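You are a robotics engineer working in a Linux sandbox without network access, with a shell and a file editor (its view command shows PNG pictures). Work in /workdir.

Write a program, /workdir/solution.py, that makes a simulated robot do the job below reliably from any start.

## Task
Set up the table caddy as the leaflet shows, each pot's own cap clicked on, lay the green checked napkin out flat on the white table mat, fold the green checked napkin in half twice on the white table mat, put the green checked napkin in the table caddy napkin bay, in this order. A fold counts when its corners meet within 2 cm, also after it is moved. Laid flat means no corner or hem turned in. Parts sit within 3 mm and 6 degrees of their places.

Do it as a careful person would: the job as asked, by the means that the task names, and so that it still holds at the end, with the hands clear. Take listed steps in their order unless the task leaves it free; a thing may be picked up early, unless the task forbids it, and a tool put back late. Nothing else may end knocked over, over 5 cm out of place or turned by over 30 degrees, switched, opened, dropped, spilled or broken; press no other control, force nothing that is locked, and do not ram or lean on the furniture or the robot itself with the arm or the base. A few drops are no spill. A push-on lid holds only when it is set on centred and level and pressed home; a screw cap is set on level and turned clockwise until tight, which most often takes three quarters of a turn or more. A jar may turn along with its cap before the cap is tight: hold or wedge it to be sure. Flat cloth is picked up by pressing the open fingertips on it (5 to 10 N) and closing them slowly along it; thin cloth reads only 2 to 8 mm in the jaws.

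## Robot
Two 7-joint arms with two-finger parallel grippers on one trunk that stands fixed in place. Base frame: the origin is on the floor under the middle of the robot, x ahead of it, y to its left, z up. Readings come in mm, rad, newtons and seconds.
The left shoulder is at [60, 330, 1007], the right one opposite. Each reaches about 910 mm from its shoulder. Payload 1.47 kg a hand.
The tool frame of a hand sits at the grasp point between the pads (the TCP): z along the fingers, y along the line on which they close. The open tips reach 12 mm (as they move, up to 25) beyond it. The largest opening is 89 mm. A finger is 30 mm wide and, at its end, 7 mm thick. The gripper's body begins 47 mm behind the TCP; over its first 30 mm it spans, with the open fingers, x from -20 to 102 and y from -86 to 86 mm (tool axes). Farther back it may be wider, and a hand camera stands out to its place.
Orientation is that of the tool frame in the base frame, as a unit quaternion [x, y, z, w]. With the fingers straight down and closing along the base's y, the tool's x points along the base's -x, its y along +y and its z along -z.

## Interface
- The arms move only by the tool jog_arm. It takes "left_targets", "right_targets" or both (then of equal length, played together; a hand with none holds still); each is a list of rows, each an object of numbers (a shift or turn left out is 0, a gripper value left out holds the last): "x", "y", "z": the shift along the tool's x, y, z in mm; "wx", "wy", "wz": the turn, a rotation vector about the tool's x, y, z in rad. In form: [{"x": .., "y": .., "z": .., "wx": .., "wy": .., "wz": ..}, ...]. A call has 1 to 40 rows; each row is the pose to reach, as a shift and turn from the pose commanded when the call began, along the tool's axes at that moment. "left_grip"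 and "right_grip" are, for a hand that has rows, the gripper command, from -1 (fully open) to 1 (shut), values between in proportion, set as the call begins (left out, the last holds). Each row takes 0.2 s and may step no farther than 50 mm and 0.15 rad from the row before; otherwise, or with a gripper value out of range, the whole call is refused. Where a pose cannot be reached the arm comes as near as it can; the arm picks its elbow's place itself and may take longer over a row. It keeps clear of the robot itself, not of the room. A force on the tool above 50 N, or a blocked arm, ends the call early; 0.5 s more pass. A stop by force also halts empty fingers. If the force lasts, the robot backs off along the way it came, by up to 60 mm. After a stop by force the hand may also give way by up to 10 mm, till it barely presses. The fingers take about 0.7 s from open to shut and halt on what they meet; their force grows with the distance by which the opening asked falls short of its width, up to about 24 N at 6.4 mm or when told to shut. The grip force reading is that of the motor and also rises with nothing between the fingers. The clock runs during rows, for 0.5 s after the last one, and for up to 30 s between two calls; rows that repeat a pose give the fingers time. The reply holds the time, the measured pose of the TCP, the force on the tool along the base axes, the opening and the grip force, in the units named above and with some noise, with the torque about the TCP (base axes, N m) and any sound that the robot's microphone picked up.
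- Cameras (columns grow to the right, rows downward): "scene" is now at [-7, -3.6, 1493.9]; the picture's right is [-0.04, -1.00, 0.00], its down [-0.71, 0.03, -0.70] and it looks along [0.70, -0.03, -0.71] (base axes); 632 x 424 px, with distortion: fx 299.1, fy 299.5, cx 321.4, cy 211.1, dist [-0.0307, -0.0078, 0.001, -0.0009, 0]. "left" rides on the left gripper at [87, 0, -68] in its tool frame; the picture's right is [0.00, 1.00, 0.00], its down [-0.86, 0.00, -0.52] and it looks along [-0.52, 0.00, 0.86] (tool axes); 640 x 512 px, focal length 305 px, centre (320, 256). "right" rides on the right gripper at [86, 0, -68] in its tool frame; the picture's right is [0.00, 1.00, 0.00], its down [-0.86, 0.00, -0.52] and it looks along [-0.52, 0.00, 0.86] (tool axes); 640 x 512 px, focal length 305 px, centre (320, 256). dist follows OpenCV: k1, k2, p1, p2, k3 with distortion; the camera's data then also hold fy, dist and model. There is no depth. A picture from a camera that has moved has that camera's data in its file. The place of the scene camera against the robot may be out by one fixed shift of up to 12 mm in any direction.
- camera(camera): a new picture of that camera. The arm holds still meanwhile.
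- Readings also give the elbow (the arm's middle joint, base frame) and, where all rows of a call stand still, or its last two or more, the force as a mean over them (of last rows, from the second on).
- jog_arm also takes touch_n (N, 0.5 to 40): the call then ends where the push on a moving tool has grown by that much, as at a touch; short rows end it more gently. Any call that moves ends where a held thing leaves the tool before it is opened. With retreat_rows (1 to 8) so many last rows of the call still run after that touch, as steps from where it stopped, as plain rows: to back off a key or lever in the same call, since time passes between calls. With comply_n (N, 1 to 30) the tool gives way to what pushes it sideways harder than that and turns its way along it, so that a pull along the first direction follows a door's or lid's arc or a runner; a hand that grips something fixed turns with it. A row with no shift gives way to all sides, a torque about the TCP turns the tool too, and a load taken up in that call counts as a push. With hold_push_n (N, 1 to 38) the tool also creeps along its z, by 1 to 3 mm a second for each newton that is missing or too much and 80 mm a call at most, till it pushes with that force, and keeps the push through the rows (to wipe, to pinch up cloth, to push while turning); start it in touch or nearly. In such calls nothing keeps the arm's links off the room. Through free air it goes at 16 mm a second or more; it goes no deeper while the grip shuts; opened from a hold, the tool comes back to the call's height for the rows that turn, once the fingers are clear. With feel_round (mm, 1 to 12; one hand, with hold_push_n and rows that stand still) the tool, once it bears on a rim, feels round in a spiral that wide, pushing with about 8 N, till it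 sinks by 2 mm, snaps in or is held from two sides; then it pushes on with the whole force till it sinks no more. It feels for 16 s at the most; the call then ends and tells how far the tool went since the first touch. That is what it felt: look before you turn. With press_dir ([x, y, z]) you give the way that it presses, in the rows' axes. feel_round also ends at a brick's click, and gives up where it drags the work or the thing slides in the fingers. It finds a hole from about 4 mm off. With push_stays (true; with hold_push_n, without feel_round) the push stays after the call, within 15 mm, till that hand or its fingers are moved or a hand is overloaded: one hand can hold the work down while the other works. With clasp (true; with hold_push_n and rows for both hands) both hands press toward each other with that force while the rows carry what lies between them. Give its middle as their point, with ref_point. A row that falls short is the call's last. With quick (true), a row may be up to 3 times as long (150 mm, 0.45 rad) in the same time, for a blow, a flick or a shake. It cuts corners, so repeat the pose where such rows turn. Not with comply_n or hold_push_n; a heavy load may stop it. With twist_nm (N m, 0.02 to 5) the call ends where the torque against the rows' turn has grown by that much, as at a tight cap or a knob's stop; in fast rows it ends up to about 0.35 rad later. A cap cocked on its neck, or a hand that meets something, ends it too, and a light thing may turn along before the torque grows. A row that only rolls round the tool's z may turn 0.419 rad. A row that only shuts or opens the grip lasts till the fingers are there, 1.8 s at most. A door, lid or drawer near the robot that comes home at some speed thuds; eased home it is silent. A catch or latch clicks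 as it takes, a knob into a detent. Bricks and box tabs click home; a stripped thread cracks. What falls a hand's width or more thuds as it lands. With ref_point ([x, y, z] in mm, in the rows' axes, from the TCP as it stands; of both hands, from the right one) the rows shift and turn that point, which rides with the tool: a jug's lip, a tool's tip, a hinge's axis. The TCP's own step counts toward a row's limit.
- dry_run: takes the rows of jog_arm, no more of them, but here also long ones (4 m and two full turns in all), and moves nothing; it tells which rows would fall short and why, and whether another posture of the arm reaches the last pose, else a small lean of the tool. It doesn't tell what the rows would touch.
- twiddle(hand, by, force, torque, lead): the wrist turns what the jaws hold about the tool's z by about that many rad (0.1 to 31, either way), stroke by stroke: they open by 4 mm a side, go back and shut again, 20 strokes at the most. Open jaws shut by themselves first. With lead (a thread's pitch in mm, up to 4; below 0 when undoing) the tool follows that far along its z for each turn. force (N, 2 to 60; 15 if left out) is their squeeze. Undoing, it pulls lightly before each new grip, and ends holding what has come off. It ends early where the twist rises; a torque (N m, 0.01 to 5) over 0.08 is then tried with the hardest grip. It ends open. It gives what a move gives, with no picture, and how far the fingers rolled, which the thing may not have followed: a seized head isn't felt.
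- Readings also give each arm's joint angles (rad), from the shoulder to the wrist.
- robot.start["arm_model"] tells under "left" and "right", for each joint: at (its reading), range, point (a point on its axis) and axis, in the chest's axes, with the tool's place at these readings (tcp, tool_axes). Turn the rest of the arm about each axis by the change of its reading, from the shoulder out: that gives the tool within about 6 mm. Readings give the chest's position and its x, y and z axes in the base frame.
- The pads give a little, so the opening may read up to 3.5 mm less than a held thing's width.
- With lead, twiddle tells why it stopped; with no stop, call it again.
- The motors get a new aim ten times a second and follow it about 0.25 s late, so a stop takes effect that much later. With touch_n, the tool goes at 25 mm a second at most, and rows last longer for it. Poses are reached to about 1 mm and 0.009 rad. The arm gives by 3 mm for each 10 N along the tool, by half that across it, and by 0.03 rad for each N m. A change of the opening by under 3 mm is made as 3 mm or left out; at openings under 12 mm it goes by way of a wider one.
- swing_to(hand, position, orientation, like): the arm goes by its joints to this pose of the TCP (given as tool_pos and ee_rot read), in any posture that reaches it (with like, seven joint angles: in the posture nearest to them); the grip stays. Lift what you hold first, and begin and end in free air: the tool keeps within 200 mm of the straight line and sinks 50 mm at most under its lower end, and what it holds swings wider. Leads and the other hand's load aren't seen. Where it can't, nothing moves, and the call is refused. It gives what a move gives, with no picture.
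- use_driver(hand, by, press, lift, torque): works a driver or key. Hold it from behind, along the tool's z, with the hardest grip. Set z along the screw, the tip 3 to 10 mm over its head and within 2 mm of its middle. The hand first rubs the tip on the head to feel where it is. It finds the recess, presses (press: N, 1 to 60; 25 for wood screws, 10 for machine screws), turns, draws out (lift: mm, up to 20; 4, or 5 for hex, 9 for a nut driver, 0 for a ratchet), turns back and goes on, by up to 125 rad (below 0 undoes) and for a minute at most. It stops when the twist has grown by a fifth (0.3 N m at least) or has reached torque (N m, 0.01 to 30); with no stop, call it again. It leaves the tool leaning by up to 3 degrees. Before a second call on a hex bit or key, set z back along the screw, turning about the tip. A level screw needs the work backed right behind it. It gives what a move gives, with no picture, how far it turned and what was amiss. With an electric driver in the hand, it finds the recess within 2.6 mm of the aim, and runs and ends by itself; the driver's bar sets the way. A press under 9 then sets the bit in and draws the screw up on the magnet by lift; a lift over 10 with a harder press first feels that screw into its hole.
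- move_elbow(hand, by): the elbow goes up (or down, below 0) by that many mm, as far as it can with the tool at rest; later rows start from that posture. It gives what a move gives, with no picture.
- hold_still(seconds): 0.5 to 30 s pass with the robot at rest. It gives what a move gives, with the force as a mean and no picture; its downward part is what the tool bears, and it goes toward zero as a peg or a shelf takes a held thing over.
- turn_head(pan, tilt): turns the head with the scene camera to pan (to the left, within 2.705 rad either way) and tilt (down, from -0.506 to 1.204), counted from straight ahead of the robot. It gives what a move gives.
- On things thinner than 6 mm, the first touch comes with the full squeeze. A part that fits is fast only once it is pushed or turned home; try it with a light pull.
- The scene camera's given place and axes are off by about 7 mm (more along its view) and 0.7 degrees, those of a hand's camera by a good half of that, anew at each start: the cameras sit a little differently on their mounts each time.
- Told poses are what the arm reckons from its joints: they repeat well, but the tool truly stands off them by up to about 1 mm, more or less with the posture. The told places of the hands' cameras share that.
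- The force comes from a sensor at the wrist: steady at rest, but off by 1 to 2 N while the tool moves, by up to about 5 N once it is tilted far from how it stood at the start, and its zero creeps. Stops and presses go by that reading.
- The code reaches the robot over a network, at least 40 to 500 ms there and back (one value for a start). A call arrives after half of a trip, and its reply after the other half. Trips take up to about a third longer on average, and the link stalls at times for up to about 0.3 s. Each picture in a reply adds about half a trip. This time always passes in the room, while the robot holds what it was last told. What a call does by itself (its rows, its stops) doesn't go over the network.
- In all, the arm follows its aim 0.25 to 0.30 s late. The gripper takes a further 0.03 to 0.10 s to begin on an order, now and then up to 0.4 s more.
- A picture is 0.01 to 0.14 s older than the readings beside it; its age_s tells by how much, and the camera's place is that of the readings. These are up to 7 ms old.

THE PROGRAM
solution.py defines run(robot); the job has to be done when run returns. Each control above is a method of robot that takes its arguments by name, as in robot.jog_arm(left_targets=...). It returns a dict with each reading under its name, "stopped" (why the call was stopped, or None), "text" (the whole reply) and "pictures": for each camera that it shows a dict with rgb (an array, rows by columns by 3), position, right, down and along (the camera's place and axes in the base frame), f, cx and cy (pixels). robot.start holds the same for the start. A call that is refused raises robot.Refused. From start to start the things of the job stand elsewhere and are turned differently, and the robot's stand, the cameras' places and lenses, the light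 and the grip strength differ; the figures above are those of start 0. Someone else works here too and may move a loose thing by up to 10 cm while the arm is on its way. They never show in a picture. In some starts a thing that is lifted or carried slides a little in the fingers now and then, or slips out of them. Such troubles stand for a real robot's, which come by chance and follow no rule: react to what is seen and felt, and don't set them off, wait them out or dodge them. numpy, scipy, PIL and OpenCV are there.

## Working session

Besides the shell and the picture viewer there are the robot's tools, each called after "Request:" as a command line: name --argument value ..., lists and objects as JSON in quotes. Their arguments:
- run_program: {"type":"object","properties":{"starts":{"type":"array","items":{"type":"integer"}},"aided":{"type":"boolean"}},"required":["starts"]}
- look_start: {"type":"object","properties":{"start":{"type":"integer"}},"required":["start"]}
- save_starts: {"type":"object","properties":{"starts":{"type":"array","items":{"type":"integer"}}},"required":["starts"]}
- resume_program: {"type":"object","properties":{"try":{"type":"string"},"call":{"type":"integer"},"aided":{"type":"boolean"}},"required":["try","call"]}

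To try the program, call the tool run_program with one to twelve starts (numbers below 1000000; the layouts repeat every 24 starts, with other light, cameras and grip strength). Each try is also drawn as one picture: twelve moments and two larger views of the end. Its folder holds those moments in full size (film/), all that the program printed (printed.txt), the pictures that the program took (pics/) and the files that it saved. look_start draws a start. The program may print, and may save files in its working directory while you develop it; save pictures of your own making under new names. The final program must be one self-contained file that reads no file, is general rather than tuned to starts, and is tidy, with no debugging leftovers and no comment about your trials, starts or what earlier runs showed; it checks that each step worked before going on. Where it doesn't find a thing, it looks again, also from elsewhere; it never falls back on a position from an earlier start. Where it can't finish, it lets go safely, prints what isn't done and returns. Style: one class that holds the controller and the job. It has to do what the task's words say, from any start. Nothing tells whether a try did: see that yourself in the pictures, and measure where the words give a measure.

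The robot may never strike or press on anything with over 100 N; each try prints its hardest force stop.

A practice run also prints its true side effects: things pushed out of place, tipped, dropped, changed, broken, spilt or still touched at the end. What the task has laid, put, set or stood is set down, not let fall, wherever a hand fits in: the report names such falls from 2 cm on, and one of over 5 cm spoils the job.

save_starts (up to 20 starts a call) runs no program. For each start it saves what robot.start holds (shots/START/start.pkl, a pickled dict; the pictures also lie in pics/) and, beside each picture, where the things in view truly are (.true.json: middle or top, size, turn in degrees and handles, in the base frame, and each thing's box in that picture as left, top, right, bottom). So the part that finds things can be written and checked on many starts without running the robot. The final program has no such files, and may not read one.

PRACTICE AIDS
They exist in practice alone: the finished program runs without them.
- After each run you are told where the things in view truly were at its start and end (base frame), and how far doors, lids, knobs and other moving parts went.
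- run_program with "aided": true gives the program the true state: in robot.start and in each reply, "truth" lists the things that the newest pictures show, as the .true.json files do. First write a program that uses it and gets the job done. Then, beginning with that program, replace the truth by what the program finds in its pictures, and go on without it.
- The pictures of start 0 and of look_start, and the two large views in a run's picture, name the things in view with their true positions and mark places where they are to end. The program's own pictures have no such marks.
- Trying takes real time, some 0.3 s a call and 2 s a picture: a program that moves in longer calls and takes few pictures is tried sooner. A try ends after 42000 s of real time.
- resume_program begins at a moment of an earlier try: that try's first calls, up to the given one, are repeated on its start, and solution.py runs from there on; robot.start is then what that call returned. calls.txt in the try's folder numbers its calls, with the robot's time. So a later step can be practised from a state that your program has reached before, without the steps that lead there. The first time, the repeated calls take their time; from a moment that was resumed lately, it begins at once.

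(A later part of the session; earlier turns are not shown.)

```bash
cd /workdir && cat src/e_cloth_sight.py src/f_cloth_hands.py
```

```text
    # ------------------------------------------------------------------ finding the mat and the napkin

    def look_down(self, place):
        """A picture from over a place, or from as near to it as the right hand gets."""
        self.move({RIGHT: [self.view_from(np.r_[np.clip(place, (560, -250), (700, 130)), 1130], 45)]}, WIDE, span=618)
        return self.look()

    def find_mat(self):
        """Find the middle of the mat and, before it, the table's front edge."""
        for place in ((660, 80), (700, -40), (600, 130)):
            pic = self.look_down(place)
            plan, shown = self.plan_view(pic, pic['log'], TABLE)
            red, green, blue = np.moveaxis(plan, 2, 0)
            shown &= green < red + 0.1
            wood, bright = np.percentile((blue - red)[shown], 20), np.percentile(green[shown], 90)
            white = (blue - red > wood + 0.3) & (green > bright - 0.45)
            size = int(MAT / CELL) | 1
            fits = cv2.blur((white - 0.5) * shown, (size, size), borderType=cv2.BORDER_CONSTANT)
            mat = GRID.reshape(-1, 2)[fits.argmax()]
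            x, y = np.arange(-100, -12, 0.5) + mat[0] - MAT / 2, np.arange(-MAT / 2, MAT / 2, 4) + mat[1]
            points = np.stack(np.meshgrid(x, y, TABLE), -1)[:, :, 0]
            points = points[self.in_view(pic, points).all(1)]
            if fits.max() > 0.25 and len(points) > 10:
                steps = np.diff(gaussian_filter1d(self.sample(pic['log'], self.project(pic, points)), 2, axis=1), axis=1)
                self.mat, self.edge = mat, x[np.median(np.linalg.norm(steps, axis=2), axis=0).argmax()] + 0.25
                return
        raise RuntimeError('the mat was not found')

    def green_outline(self, pic):
        """The rim of the largest green patch, anticlockwise, and the share of it that is hidden; or None."""
        plan, shown = self.plan_view(pic, pic['log'][..., 1] - pic['log'][..., 0], TABLE + 3)
        cap = self.slot(COLOURS.index('green'), 'cap') + 7 * UP
        behind = pic['eye'] + (cap - pic['eye']) * (TABLE - pic['eye'][2]) / (cap[2] - pic['eye'][2])
        for spot in np.linspace(cap, behind, 4):
            plan[np.linalg.norm(GRID - spot[:2], axis=2) < 26] = 0
        shown &= GRID[..., 0] > self.edge - 30
        if np.sum(shown & (plan > 0.12)) < 500:
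            return None
        green = shown & (plan > np.percentile(plan[shown & (plan > 0.12)], 75) - 0.24)
        green = cv2.morphologyEx(green.astype(np.uint8), cv2.MORPH_OPEN, np.ones((3, 3)))
        green = cv2.morphologyEx(green, cv2.MORPH_CLOSE, cv2.getStructuringElement(cv2.MORPH_ELLIPSE, (13, 13)))
        rim = max(cv2.findContours(green, cv2.RETR_EXTERNAL, cv2.CHAIN_APPROX_NONE)[0], key=cv2.contourArea)
        if cv2.contourArea(rim) * CELL ** 2 < 0.06 * NAPKIN ** 2:
            return None
        rows, columns = rim[:, 0, 1], rim[:, 0, 0]
        return GRID[rows, columns], 1 - cv2.erode(shown.astype(np.uint8), np.ones((5, 5)))[rows, columns].mean()

    def see_napkin(self, place):
        """A picture of the whole napkin and its outline; looks from elsewhere if it isn't at the place."""
        others = [self.mat, self.mat + (0, 200), self.mat - (150, 0), self.bay()]
        best = None
        while True:
            pic = self.look_down(np.subtract(place, (20, 15)))
            found = self.green_outline(pic)
            if found and (best is None or found[1] < best[2]):
                first, best = best is None, (pic, *found)
                if first and found[1] > 0.2:
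                    place = found[0].mean(0)
                    continue
            if best:
                return best[:2]
            if not others:
                raise RuntimeError('the napkin was not found')
            place = others.pop(0)

    @staticmethod
    def inner_point(outline):
        """A point well inside an outline."""
        middles = (outline + np.roll(outline, len(outline) // 2, axis=0))[::4] / 2
        return max(middles, key=lambda point: cv2.pointPolygonTest(outline.astype(np.float32), tuple(point), True))

    @staticmethod
    def walk(outline, start, distance):
        """The point of an outline that far from its point near start, anticlockwise if above 0."""
        ahead = np.roll(outline, -np.argmin(np.linalg.norm(outline - start, axis=1)), axis=0)[::1 if distance > 0 else -1]
        return ahead[np.argmax(np.linalg.norm(ahead - start, axis=1) >= abs(distance))]

    def tips(self, outline):
        """The outline's tips as (place, direction they point in), the most promising first."""
        middle, found = outline.mean(0), []
        for tip in cv2.convexHull(outline.astype(np.float32))[:, 0].astype(float):
            out = tip - (self.walk(outline, tip, 45) + self.walk(outline, tip, -45)) / 2
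            found.append((np.linalg.norm(out) + 0.1 * gap(tip, middle) + 8 * unit(out)[0], tip, heading(out)))
        found.sort(key=lambda entry: -entry[0])
        return [(tip, way) for i, (_, tip, way) in enumerate(found) if all(gap(tip, other) > 40 for _, other, _ in found[:i])]

    def has_stripe(self, pic, hem, outward):
        """Whether a pale stripe of the check runs along outside the green at these points."""
        offsets = np.arange(-42, 14.)
        points = hem[:, None] + offsets[:, None] * outward
        colours = np.median(self.sample(pic['log'], self.project(pic, np.dstack([points, np.full(points.shape[:2], TABLE + 2)]))), axis=0)
        stripe, band, beyond = colours[colours[offsets < -5, 0].argmax()], colours[offsets == 5][0], colours[-1]
        return np.abs(band - stripe).max() < min(0.17, np.abs(band - beyond).max())

    def corners(self, pic, outline):
        """A four-cornered outline's near and far corners, each left and right, and how far each is cut off."""
        box = cv2.boxPoints(cv2.minAreaRect(outline.astype(np.float32))).astype(float)
        box = box[np.argsort([heading(corner - box.mean(0)) for corner in box])]
        lines = []
        for a, b in zip(box, np.roll(box, -1, axis=0)):
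            length, along = gap(a, b), unit(b - a)
            outward = np.array([along[1], -along[0]])
            s, d = (outline - a) @ along, (outline - a) @ outward
            steps = np.arange(22, length - 21, 3.)
            depth = median_filter([d[np.abs(s - step) < 2.5].max() for step in steps], 7) + CELL / 2
            stripe = STRIPE * self.has_stripe(pic, a + steps[:, None] * along + depth[:, None] * outward, outward)
            for end in (steps < 80, steps > length - 80):
                slope, offset = np.polyfit(steps[end], depth[end], 1)
                normal = unit(outward - slope * along)
                lines.append((*normal, normal @ (a + offset * outward), stripe))
        pairs = np.roll(lines, 1, axis=0).reshape(4, 2, 4)
        green, whole = (np.linalg.solve(pairs[..., :2], pairs[..., 2:3] + k * pairs[..., 3:])[..., 0] for k in (0, 1))
        cut = np.linalg.norm(green[:, None] - outline, axis=2).min(1)
        return whole[[[3, 0], [2, 1]],], cut[[[3, 0], [2, 1]],]

    def inspect(self, place, width, length, slack=40, cut=40):
        """Find the corners of the napkin, which has to lie there as such a rectangle. Returns the picture and outline."""
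        pic, outline = self.see_napkin(place)
        short, long = sorted(cv2.minAreaRect(outline.astype(np.float32))[1])
        if short > 0.7 * HALF and cv2.contourArea(outline.astype(np.float32)) > 0.7 * short * long:
            self.napkin, cuts = self.corners(pic, outline)
            widths, lengths = (np.linalg.norm(np.diff(self.napkin, axis=axis), axis=2) for axis in (1, 0))
            if max(np.abs(widths - width).max(), np.abs(lengths - length).max()) < slack and cuts.max() < cut:
                return pic, outline
        raise RuntimeError('the napkin does not lie as it should')

    def check_fold(self, pic, outline, z, longest, cut):
        """Check by the folded napkin's whole rim, pale stripes included, that no layer stands out or is tucked in."""
        plan, shown = self.plan_view(pic, pic['log'][..., 1] - pic['log'][..., 0], z)
        green = cv2.fillPoly(np.zeros(plan.shape, np.uint8), [np.rint((outline - GRID[0, 0]) / CELL).astype(np.int32)[:, ::-1]], 1)
        beyond = cv2.distanceTransform(1 - green, cv2.DIST_L2, 3) * CELL
        ground, stripe = np.median(plan[shown & (beyond > 14) & (beyond < 22)]), np.percentile(plan[green > 0], 12)
        whole = green | ((plan > (ground + stripe) / 2) & (beyond < 16))
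        whole = cv2.morphologyEx(cv2.morphologyEx(whole, cv2.MORPH_CLOSE, np.ones((5, 5))), cv2.MORPH_OPEN, np.ones((3, 3)))
        rim = max(cv2.findContours(whole, cv2.RETR_EXTERNAL, cv2.CHAIN_APPROX_NONE)[0], key=cv2.contourArea)
        rim = rim[:, 0].astype(np.float32) * CELL
        box = cv2.minAreaRect(rim)
        cuts = np.linalg.norm(cv2.boxPoints(box)[:, None] - rim, axis=2).min(1)
        if abs(min(box[1]) - HALF - 3) > 11 or max(box[1]) > longest or cuts.max() > cut:
            raise RuntimeError("the folded napkin's corners do not meet")

    # ------------------------------------------------------------------ handling cloth

    @staticmethod
    def standing(xy, yaw, lean):
        """The pose that stands the fingertips on the table."""
        q = pose(xy, TABLE + 1, yaw, lean)
        return raised(q, np.abs(attitude(q).as_matrix()[2, :2]) @ (15, 7))

    def leans(self, hand, xy, way):
        """The leans along a given way with which the fingers reach a place on the table, the least first."""
        return [lean for lean in sorted(range(-25, 58), key=abs)
                if self.posture(hand, self.standing(xy, way, lean * toward(way)))[0] < 614]

    def least_lean(self, hand, xy, way):
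        leans = self.leans(hand, xy, way)
        if not leans or xy[0] < self.edge + 5:
            raise RuntimeError('the napkin is out of reach')
        return leans[0]

    def hover(self, spots, opening):
        self.move({h: [raised(q, 85), raised(q, 14)] for h, q in spots.items()}, opening, span=640)

    def press_on(self, hands, force):
        """Stand the hands' fingertips on the cloth under them. Returns the options that keep up the push."""
        for hand in hands:
            self.shift({hand: -40 * UP}, touch_n=3.5)
        push = {'hold_push_n': force, 'press_dir': unit(np.mean([self.press_down(h) for h in hands], axis=0)).tolist()}
        self.shift({h: 0 * UP for h in hands}, 3, **push)
        return push

    def pinch(self, spots, opening=44):
        """Pinch up the cloth at each hand's (place, yaw), in a ridge along that yaw."""
        poses = {}
        for hand, (xy, yaw) in spots.items():
            outward = heading(xy - SHOULDER[hand][:2])
            yaw = outward + np.clip(wrap(yaw - outward), -150, 150)
            poses[hand] = self.standing(xy, yaw, self.least_lean(hand, xy, yaw) * toward(yaw))
        self.hover(poses, opening)
        for hand in spots:
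            self.shift({hand: 0 * UP}, grip=0, **self.press_on([hand], 7))
        self.shift({h: 25 * UP for h in spots}, 2, 0)
        self.check_cloth(spots)

    def holds_cloth(self, hand):
        return 0.8 <= self.width(hand) < 22

    def check_cloth(self, hands):
        if not all(self.holds_cloth(hand) for hand in hands):
            raise RuntimeError('the napkin is not in the fingers')

    def drag(self, paths):
        """Slide the cloth over the table under the fingertips."""
        self.hover({h: path[0] for h, path in paths.items()}, 0)
        push = self.press_on(paths, 6)
        paths = {h: [raised(q, self.at(h)[2] - path[0][2]) for q in path[1:]] for h, path in paths.items()}
        self.move(paths, step=14, span=None, **push)
        self.rise(paths, TABLE + 85)

    def slide(self, ends, way, yaws):
        """Slide the cloth from one place to another under each hand, the fingers leaning a given way."""
        lean = max(self.least_lean(h, xy, way) for h in ends for xy in ends[h]) * toward(way)
        self.drag({h: [self.standing(xy, yaws[h], lean) for xy in ends[h]] for h in ends})

    @staticmethod
    def abreast(x, y, z, apart, yaws):
        """Poses for both hands side by side."""
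        return [pose((x, y + SIDE[hand] * apart / 2), z, yaw) for hand, yaw in zip(HANDS, yaws)]

    def carry_cloth(self, pairs, step=48, span=605):
        """Take both hands, with the cloth in them, through pairs of poses."""
        self.move(dict(zip(HANDS, zip(*pairs))), step=step, span=span)
        self.check_cloth(HANDS)

    def stretch(self, most):
        """Draw the hands apart till the cloth is taut. Returns how far apart they are then."""
        between = self.at(LEFT)[:3] - self.at(RIGHT)[:3]
        each = (most - np.linalg.norm(between)) / 2
        self.shift({h: SIDE[h] * each * unit(between) for h in HANDS}, int(each / 5), touch_n=3)
        self.check_cloth(HANDS)
        return gap(self.at(LEFT), self.at(RIGHT))

    def slanted(self, hand, place, tilt, splay, yaw, turn=0):
        """A pose whose pads keep a hem level and along y, the fingers tipped forward and splayed left; then turned."""
        return self.pose_of(hand, np.array(place, float), Rotation.from_euler('xyz', [splay, -tilt, turn], degrees=True)
                            * Rotation.from_euler('xz', [180, yaw], degrees=True))

    def scoop(self, places):
        """Take the hem that hangs over the table's edge by its faces, with each hand at its (y, splay, yaw)."""
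        lower_tip = np.array([(-35, 30), (-35, -32), (-15, -28), (-5, -16), (-4, 4)]) + (self.edge, TABLE)
        paths = {}
        for hand, (y, splay, yaw) in sorted(places.items(), reverse=True):
            tips = lower_tip + SCOOP_OPENING / 2 * toward(SCOOP_TILT) + (4 - splay / 4) * toward(SCOOP_TILT - 90)
            paths[hand] = [self.slanted(hand, (x, y, z), SCOOP_TILT, splay, yaw) for x, z in tips]
            self.swing(hand, raised(paths[hand][0], 70), SCOOP_POSTURE[hand] + [0.6 + SIDE[hand] * np.radians(yaw)])
        self.move({h: path[:1] for h, path in paths.items()}, SCOOP_OPENING, span=None)
        self.move({h: path[1:] for h, path in paths.items()}, step=12, span=None)
        self.shift({h: 0 * UP for h in places}, grip=0)
        self.check_cloth(places)

    def heap_on_mat(self, hand):
        """Lower the cloth that hangs from one hand onto the mat and let go of it."""
        x, y = self.mat - (60, 0)
        self.move({hand: [pose(self.at(hand), 1150, self.at(hand)[3]), pose((x, y), 1150, 60), pose((x, y + 90), 785, 60)]})
        self.withdraw(hand)
```

```bash
cd /workdir && cat src/g_napkin.py src/z_job.py; cat dev/hook.py; cat tools/build.sh
```

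```text
    # ------------------------------------------------------------------ laying the napkin flat

    def lane(self):
        """The y of the flat napkin's middle: as near the mat's as the caddy leaves room for."""
        middle, inward = self.caddy
        side = max((middle + depth * toward(inward) + 107 * toward(inward + 90))[1] for depth in (-40, 242))
        return max(self.mat[1] + 5, side + HALF + 12)

    def take_tip(self, tips, outline):
        """Lift the napkin with the left hand by the first tip that it reaches, else by an inner point."""
        inner = self.inner_point(outline)
        spots = [(tip - 20 * toward(way), way - 30) for tip, way in tips] + [(inner, heading(inner - SHOULDER[LEFT][:2]))]
        self.park(RIGHT)
        for xy, yaw in spots:
            if xy[0] > self.edge + 20 and 0 < xy[1] < 430 and self.leans(LEFT, xy, yaw):
                self.pinch({LEFT: (xy, yaw)})
                return self.move({LEFT: [pose(xy - 45 * toward(yaw + 30), 900, self.at(LEFT)[3])]})
        raise RuntimeError('the napkin is out of reach')

    def trail(self):
        """Trail the napkin from the left hand over the mat, like a kite. Returns its outline and its tail."""
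        x, y = self.mat - (75, 0)
        self.move({LEFT: [pose((x, y + dy), z, yaw) for dy, z, yaw in
                          ((-150, 1180, 65), (-120, 1140, 65), (20, 1080, 65), (295, 770, 60))]})
        self.check_cloth([LEFT])
        _, outline = self.see_napkin(self.mat + (-55, 35))
        return outline, outline[np.linalg.norm(outline - self.at(LEFT)[:2], axis=1).argmax()]

    def open_out(self, outline, tail):
        """Hold the kite's far hem too and lay the napkin down away from the robot, which bares a second corner."""
        along = unit(self.walk(outline, tail, 90) - self.walk(outline, tail, 20))
        inward = toward(heading(along) + 90)
        straight = 90
        while straight < 200 and abs((self.walk(outline, tail, straight + 10) - self.walk(outline, tail, 50)) @ inward) < 12:
            straight += 10
        self.pinch({RIGHT: (self.walk(outline, tail, max(80, straight - 35)) + 15 * inward, heading(along))}, 50)
        y, yaws = self.mat[1] + 60, (30, 10)
        self.carry_cloth([[moved(self.at(h), (-15, 0, 120)) for h in HANDS], self.abreast(610, y, 1050, 290, yaws)])
        apart = self.stretch(420) - 8
        self.carry_cloth([self.abreast(self.edge + dx, y + dy, z, apart, yaws) for dx, dy, z in
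                          ((-25, 0, 1010), (-25, 0, 950), (95, 0, 890), (285, 10, 790), (345, 10, 760))], 38)
        self.move({RIGHT: [moved(self.at(RIGHT), (-25, -10, 60))]}, 60, wait=1)

    def take_second_corner(self):
        _, outline = self.see_napkin(self.mat + (-25, 15))
        corner = outline[outline[:, 0].argmin()]
        if abs(gap(corner, self.at(LEFT)) - 300) > 80:
            raise RuntimeError('no second corner is bare')
        hem = heading(self.walk(outline, corner, -110) - self.walk(outline, corner, -20))
        self.pinch({RIGHT: (corner + 12 * toward(hem) + 23 * toward(hem - 90), hem)})
        self.hold_up({LEFT: (-60, -20, 150), RIGHT: (20, -60, 150)})

    def hold_up(self, lifts):
        """Lift the napkin by two corners and check by the hem between them that they are neighbours."""
        self.carry_cloth([[moved(self.at(h), lifts[h]) for h in HANDS], self.abreast(700, self.lane() + 25, 1085, 260, (90, 90))])
        if not 270 < self.stretch(350) < 340:
            raise RuntimeError('the napkin is not held by two neighbouring corners')

    def take_two_corners(self, outline):
        """Work a crumpled or folded napkin into both hands. The tail of a kite is always a corner."""
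        tips, misses = self.tips(outline), 0
        for _ in range(7):
            if not self.holds_cloth(LEFT):
                self.take_tip(tips, outline)
            outline, tail = self.trail()
            if gap(tail, self.at(LEFT)) < NAPKIN - 8 or misses == 2:
                self.withdraw(LEFT)
                tips, misses = sorted(self.tips(outline), key=lambda tip: gap(tip[0], tail)), 0
                continue
            try:
                self.open_out(outline, tail)
                return self.take_second_corner()
            except RuntimeError as trouble:
                if not self.holds_cloth(LEFT):
                    raise
                print('Trouble:', trouble)
                misses += 1
                self.withdraw(RIGHT)
                self.move({LEFT: [pose(self.mat + (-75, 150), 1120, 65)]})
        raise RuntimeError('the napkin would not open')

    def take_near_corners(self):
        """Lift a napkin that lies open, but not flat, by its near corners."""
        self.inspect((self.mat[0], self.lane()), NAPKIN, NAPKIN, 60, 60)
        near, far = self.napkin
        across = unit(near[0] - near[1])
        self.pinch({h: (near[i] + 30 * unit(far[i] - near[i]) - 20 * SIDE[h] * across, heading(across))
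                    for i, h in enumerate(HANDS)})
        self.hold_up({h: (40, 0, 150) for h in HANDS})

    def lay_toward_robot(self):
        """Lay the napkin down from two held corners and let these hang off the table's edge, where they straighten."""
        apart = gap(self.at(LEFT), self.at(RIGHT)) - 5

        def poses(*way):
            return [self.abreast(self.edge + dx, self.lane() + 25, z, apart, (90, 90)) for dx, z in way]

        self.carry_cloth(poses((375, 1070), (372, 1052)), 25)
        self.carry_cloth(poses((255, 1000), (20, 775), (-10, 756)), 35)
        self.move(dict(zip(HANDS, zip(*poses((-38, 765), (-33, 830), (92, 900))))), 36, 30, wait=1)
        self.park(LEFT)

    def pull_onto_mat(self):
        self.inspect((self.edge + 150, self.lane()), NAPKIN, NAPKIN, 70, 70)
        far = self.napkin[1]
        across = unit(far[0] - far[1])
        ahead = toward(heading(across) - 90)
        goal = np.array([self.mat[0] - MAT / 2 + NAPKIN - 15, self.lane()])
        half = gap(*far) / 2 - 24
        self.slide({h: (corner - 25 * (ahead + SIDE[h] * across), goal + (0, SIDE[h] * half))
                    for h, corner in zip(HANDS, far)}, 14, {h: 14 for h in HANDS})
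        self.park(LEFT)

    def lay_flat(self):
        """Lift the napkin by two corners, from wherever it lies, and lay it out on the mat."""
        if self.mat is None:
            self.find_mat()
        _, outline = self.see_napkin(self.mat + (0, 200))
        inner = self.inner_point(outline)
        if inner[1] < 0:
            self.pinch({RIGHT: (inner, heading(inner - SHOULDER[RIGHT][:2]))})
            self.heap_on_mat(RIGHT)
            _, outline = self.see_napkin(self.mat)
        if cv2.contourArea(outline.astype(np.float32)) > 0.8 * NAPKIN ** 2 and self.relays < 2:
            self.relays += 1
            self.take_near_corners()
        else:
            self.relays = 0
            self.take_two_corners(outline)
        self.lay_toward_robot()
        self.pull_onto_mat()
        self.inspect((self.mat[0], self.lane()), NAPKIN, NAPKIN, 18, 8.5)
        if np.abs(self.napkin - self.mat).max() > MAT / 2 + 20:
            raise RuntimeError('the napkin is not on the mat')

    # ------------------------------------------------------------------ folding it and putting it away

    def fold_once(self):
        """Lift the napkin by the middles of its sides, so that it hangs doubled, and lay it down so."""
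        sides = self.napkin.mean(0)
        across = unit(sides[0] - sides[1])
        self.pinch({h: (side - 20 * SIDE[h] * across, heading(across)) for h, side in zip(HANDS, sides)})
        apart = gap(self.at(LEFT), self.at(RIGHT))

        def poses(*way):
            return [[moved(q, (0, 0, 0, 0, lean)) for q in self.abreast(self.mat[0] + dx, self.lane() + 10, z, apart, (90, 90))]
                    for dx, z, lean in way]

        self.carry_cloth([[raised(self.at(h), 150) for h in HANDS]]
                         + poses((65, 915, 0), (55, 880, 0), (-55, 790, 30), (-145, 750, 30)), 28, 625)
        self.move(dict(zip(HANDS, zip(*poses((-180, 775, 30), (-185, 830, 30), (-115, 900, 0))))), 30, 25, wait=1)
        self.park(LEFT)

    def turn_strip(self, y):
        """Slide the once folded napkin round till its right end points at the robot."""
        left, right = self.napkin.mean(0)
        start, goal = (left + right) / 2, np.array([self.edge + HALF + 25, y])
        half, way = gap(left, right) / 2 - 32, heading(left - right)
        paths = {LEFT: [], RIGHT: []}
        for share in np.linspace(0, 1, 10):
            middle = start + (goal - start) * (min(share * 4, 1), share) + (0, 35 * np.sin(np.pi * share))
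            yaw = way * (1 - share)
            for hand, lean in ((LEFT, min(77 * share, 35)), (RIGHT, 30 + 10 * share)):
                paths[hand].append(self.standing(middle + SIDE[hand] * half * toward(yaw), yaw, lean * toward(yaw)))
        self.drag(paths)
        self.move({h: [raised(q, 85) for q in path[-3::-3]] for h, path in paths.items()}, span=None)
        self.park(LEFT)

    def hang_over_edge(self, y):
        """Slide the strip till its near end hangs a little over the table's edge, square to it."""
        near, far = self.napkin
        across = unit(near[0] - near[1])
        half = gap(*near) / 2 - 22
        self.slide({h: (near[i] + 42 * unit(far[i] - near[i]) - 22 * SIDE[h] * across,
                        (self.edge - OVERHANG + 42, y + SIDE[h] * half)) for i, h in enumerate(HANDS)},
                   0, {h: SIDE[h] * 90 for h in HANDS})
        self.park(LEFT)

    def fold_again(self):
        """Carry the strip's near corners, which hang over the table's edge, onto the far ones."""
        near, far = self.napkin
        styles = {h: (SPLAY[h], SIDE[h] * 90) for h in HANDS}
        self.scoop({h: (near[i][1] - 17 * SIDE[h], *styles[h]) for i, h in enumerate(HANDS)})
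        ends = {h: np.array([far[i][0] - TAB_FALL, self.at(h)[1] + far[1][1] - near[1][1], TABLE + 20]) for i, h in enumerate(HANDS)}
        tilt = next((t for t in range(10, SCOOP_TILT) if all(
            self.posture(h, self.slanted(h, ends[h] + (12, 0, 0), t, *styles[h]))[0] < 622 for h in HANDS)), SCOOP_TILT)
        paths = {h: [self.slanted(h, ends[h] + (self.at(h)[:3] - ends[h]) * (1 - share, 1 - share, 0) + height * UP,
                                  SCOOP_TILT + (tilt - SCOOP_TILT) * min(share / 0.6, 1), *styles[h])
                     for share, height in ((0.12, 40), (0.36, 110), (0.54, 112), (0.88, 36), (1, 0))] for h in HANDS}
        self.move(paths, step=22, span=None)
        self.check_cloth(HANDS)
        self.move({h: [moved(paths[h][-1], shift) for shift in ((8, 0, 10), (12, 0, 45), (-30, 0, 110))] for h in HANDS},
                  24, 20, None, wait=2)
        self.park(LEFT)

    def fold_twice(self):
        y = self.lane() - 35
        self.fold_once()
        self.check_fold(*self.inspect((self.mat[0] - 70, self.lane()), NAPKIN, HALF), TABLE + 5, NAPKIN + 8, 18)
        self.turn_strip(y)
        self.inspect((self.edge + 190, y), HALF, NAPKIN)
        self.hang_over_edge(y)
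        self.inspect((self.edge + 150, y), HALF, NAPKIN)
        self.fold_again()
        self.check_fold(*self.inspect((self.edge + 200, y), HALF, HALF), TABLE + 5, HALF + 7, 15)

    def over_bay(self, offset, z, tilt):
        """The right hand's pose that far left of the bay's middle, with the crease that it holds along the bay's side."""
        inward = self.caddy[1]
        return self.slanted(RIGHT, np.r_[self.bay() + offset * toward(inward + 90), z], -tilt, BAY_SPLAY, 90, inward - 90)

    def put_in_bay(self):
        """Take the folded napkin by its crease at the table's edge and trail it over the caddy's side into the bay."""
        near = self.napkin[0]
        grasp, y = near.mean(0) + 42 * toward(heading(near[0] - near[1]) - 90), self.lane() - 35
        self.slide({RIGHT: (grasp, (self.edge - OVERHANG + 42, y))}, 0, {RIGHT: -90})
        self.inspect((self.edge + 80, y), HALF, HALF)
        self.scoop({RIGHT: (self.napkin[..., 1].mean(), BAY_SPLAY, 90)})
        tips = self.at(RIGHT)[:3]
        self.move({RIGHT: [self.slanted(RIGHT, tips + (dx, 0, dz), tilt, BAY_SPLAY, 90)
                           for dx, dz, tilt in ((45, 68, 25), (110, 163, 0))]}, step=25, span=635)
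        for offset, back in ((160, 115), (160, 200), (250, 115), (40, 30), (-150, 115)):
            self.move({RIGHT: [moved(self.over_bay(offset, 1000, 0), -back * toward(self.caddy[1]))]}, step=25, span=635)
            pic = self.look()
            if self.track_caddy(pic, 2) or self.find_caddy([pic], 3):
                break
        else:
            raise RuntimeError('the caddy was not found')
        self.move({RIGHT: [self.over_bay(*way) for way in ((240, 975, 20), (270, 925, 25), (250, 895, 25), (170, 860, 25),
                                                           (90, 815, 28), (20, 790, 28), (-56, 768, 28))]}, step=25, span=635)
        self.check_cloth([RIGHT])
        self.move({RIGHT: [self.over_bay(-68, 795, 28), self.over_bay(-72, 880, 28)]}, 30, 25, 635, wait=2)
        pic, outline = self.inspect(self.bay(), HALF, HALF)
        self.check_fold(pic, outline, FLOOR + 6, HALF + 13, 13)
        if not (self.track_caddy(pic, 2) or self.find_caddy([pic], 3)):
            self.survey()
        sides = np.array([toward(self.caddy[1]), toward(self.caddy[1] + 90)])
        if np.abs((outline - self.bay()) @ sides.T).max() > BAY / 2 + 4:
            raise RuntimeError('the napkin is not inside its bay')

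    # ------------------------------------------------------------------ the job

    def let_go(self):
        """Set down what the hands hold and take them clear."""
        if self.carried and self.width(RIGHT) > 30:
            taken = self.carried[1]
            self.rise([RIGHT], 860)
            self.move({RIGHT: [pose(taken, 860, taken[3], taken[4:]), raised(taken, 18)]}, span=None)
            self.shift({RIGHT: -30 * UP}, 8, touch_n=4)
        self.carried = None
        for hand, other in (HANDS, HANDS[::-1]):
            if self.holds_cloth(hand) and self.at(hand)[2] > TABLE + 70:
                self.withdraw(other)
                self.heap_on_mat(hand)
        self.shift({h: 0 * UP for h in HANDS}, grip=58)
        self.rise(HANDS, 880)
        self.park(LEFT)

    def attempt(self, step, tries, *args):
        """Do a step; if it goes wrong, let go and start it over from a new look."""
        for tried in range(tries):
            try:
                if tried:
                    self.let_go()
                return step(*args)
            except RuntimeError as trouble:
                print('Trouble:', trouble)
        raise RuntimeError('giving up')

    def set_up_caddy(self):
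        self.park(LEFT)
        self.swing(RIGHT, self.view_from((660, -340, 1060), -70))
        self.attempt(self.survey, 2)
        if ('pot', 'white') in self.parts and ('pot', 'green') in self.parts:
            self.board_yaw = np.clip(heading(self.parts['pot', 'green'] - self.parts['pot', 'white']), -25, 25)
        for step in (self.put_pot, self.put_cap):
            for colour in COLOURS:
                self.attempt(step, 5, colour)
        self.park(RIGHT)

    def do_napkin(self):
        """Spread, fold and put away the napkin; whatever goes wrong, it is spread anew."""
        self.done = 1
        for step in (self.lay_flat, self.fold_twice, self.put_in_bay):
            step()
            self.done += 1

    def run(self):
        try:
            self.set_up_caddy()
            self.attempt(self.do_napkin, 8)
        except RuntimeError:
            print('Not done:', ', '.join(STEPS[self.done:]))
            with suppress(RuntimeError):
                self.attempt(self.let_go, 2)
        else:
            print('Done.')


def run(robot):
    CaddyJob(robot).run()


# ---- development only
import pickle, sys, builtins, traceback
np.set_printoptions(precision=1, suppress=True, linewidth=200, legacy='1.25')
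LOG = open('log.txt', 'w')
def log(*a): LOG.write(' '.join(map(str, a)) + '\n'); LOG.flush()
def print(*a): log('>>>', *a); builtins.print(*a)
def chain():
    f, out = sys._getframe(2), []
    while f:
        if f.f_code.co_name not in ('call', 'jog', 'attempt', 'run', 'look', '<module>') and isinstance(f.f_locals.get('self'), CaddyJob): out.append(f.f_code.co_name)
        f = f.f_back
    return out
class Dev(CaddyJob):
    n = 0; calls = 0; truth = {}; tag = None
    def call(self, name, **a):
        try: r = super().call(name, **a)
        except RuntimeError as e: log('   ! REFUSED', str(e)[:200]); raise
        self.calls += 1; S = self.state
        self.truth = {**self.truth, **{t['name']: t for t in r.get('truth') or []}}
        notes = [l[:110] for l in r['text'].split('\n') if l != 'taken' and 'as much as was asked' not in l and not l.startswith(('time', 'left_', 'right_', 'chest', 'head', 'left joints', 'right joints', 'stops so', 'hardest press', 'the force on the tool changed'))]
        if name != 'camera':
            hs = [h for h in HANDS if h + '_targets' in a or a.get('hand') == h]
            log(f"#{self.calls} t={S['time']:.0f} {'<'.join(chain()[:2])}", *[f"{h[0]}{self.at(h).round().astype(int).tolist()} w={self.width(h)} Fz={S[h+'_force'][2]} e={round(S[h+'_elbow'][1])}".replace(', ', ',') for h in hs], *['! ' + l for l in notes])
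            if S['left_elbow'][1] > 385 and LEFT in hs: log('   ! ELBOW', S['left_elbow'], S['left_joint angles'])
        return r
    def look(self):
        pic = super().look(); self.n += 1; name = self.tag or chain()[0]; self.tag = None
        pickle.dump({'pic': self.state['pictures'][RIGHT], 'truth': self.state.get('truth'), 'mount': self.mount, 'read': {k: v for k, v in self.state.items() if k not in ('pictures', 'truth', 'text', 'arm_model')}}, open(f'p{self.n:02d}_{name}.pkl', 'wb'))
        t = [t for t in self.state.get('truth') or [] if 'napkin' in t['name'] and 'own_corners' in t]
        log(f'   look p{self.n:02d}_{name} after #{self.calls}')
        if t and self.mat is not None: log('   napkin', name, t[0]['own_corners'], t[0]['lies_open'], t[0]['top_z'])
        return pic
    def confirm(self, pic, kind, colour, foot, reach=7., rise=0.):
        r = super().confirm(pic, kind, colour, foot, reach, rise)
        if chain()[0] not in ('calibrate', 'track_caddy', 'find_parts'): log('   confirm', kind, colour, np.array(foot), '->', r, round(float(self.fit(pic, kind, foot, reach, rise)[1]), 2))
        return r
    def calibrate(self, pics): super().calibrate(pics); log('   mount', self.mount)
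    def find_parts(self, pics): super().find_parts(pics); log('   caddy', self.caddy, {k[1][0] + k[0]: v[:2] for k, v in self.parts.items()})
    def wanted_turn(self, *a):
        r = super().wanted_turn(*a)
        if a: log('   turn', round(r, 1))
        return r
    def inspect(self, place, width, length, slack=40, cut=40):
        who = chain()[0]; x = place[0] - self.edge
        self.tag = {'pull_onto_mat': 'laid', 'lay_flat': 'flat', 'take_near_corners': 'relay', 'put_in_bay': 'edge' if place[1] > -50 else 'end'}.get(who) or ('fold1' if width > length else 'fold2' if width == length else 'turned' if x > 170 else 'edge2')
        try: return super().inspect(place, width, length, slack, cut)
        finally: log('   CORNERS', None if self.napkin is None else self.napkin.round().astype(int).tolist())
    def trail(self):
        self.tag = 'kite'; o, t = super().trail(); log('   KITE', round(gap(t, self.at(LEFT)))); return o, t
    def take_second_corner(self): self.tag = 'mid'; super().take_second_corner()
    def stretch(self, most): r = super().stretch(most); log('   STRETCH', most, round(r)); return r
    def shot(self, name):
        r = self.robot.camera(camera='scene'); self.n += 1
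        pickle.dump({'pic': r['pictures']['scene'], 'truth': r.get('truth')}, open(f'p{self.n:02d}_{name}.pkl', 'wb'))
        t = [t for t in r.get('truth') or [] if 'own_corners' in t]
        if t: log('   napkin', name, t[0]['own_corners'], t[0]['lies_open'], t[0]['top_z'])
def run(robot):
    job = Dev(robot)
    try: main(job)
    except Exception: log(traceback.format_exc()); builtins.print('CRASH', traceback.format_exc()[-60:])
def main(job): job.run()
# build.sh [final | extra dev files...]
cd /workdir
if [ "$1" = final ]; then cat src/*.py > solution.py; else cat src/*.py dev/hook.py "$@" > solution.py; fi
python3 -m py_compile solution.py && wc -l solution.py
```

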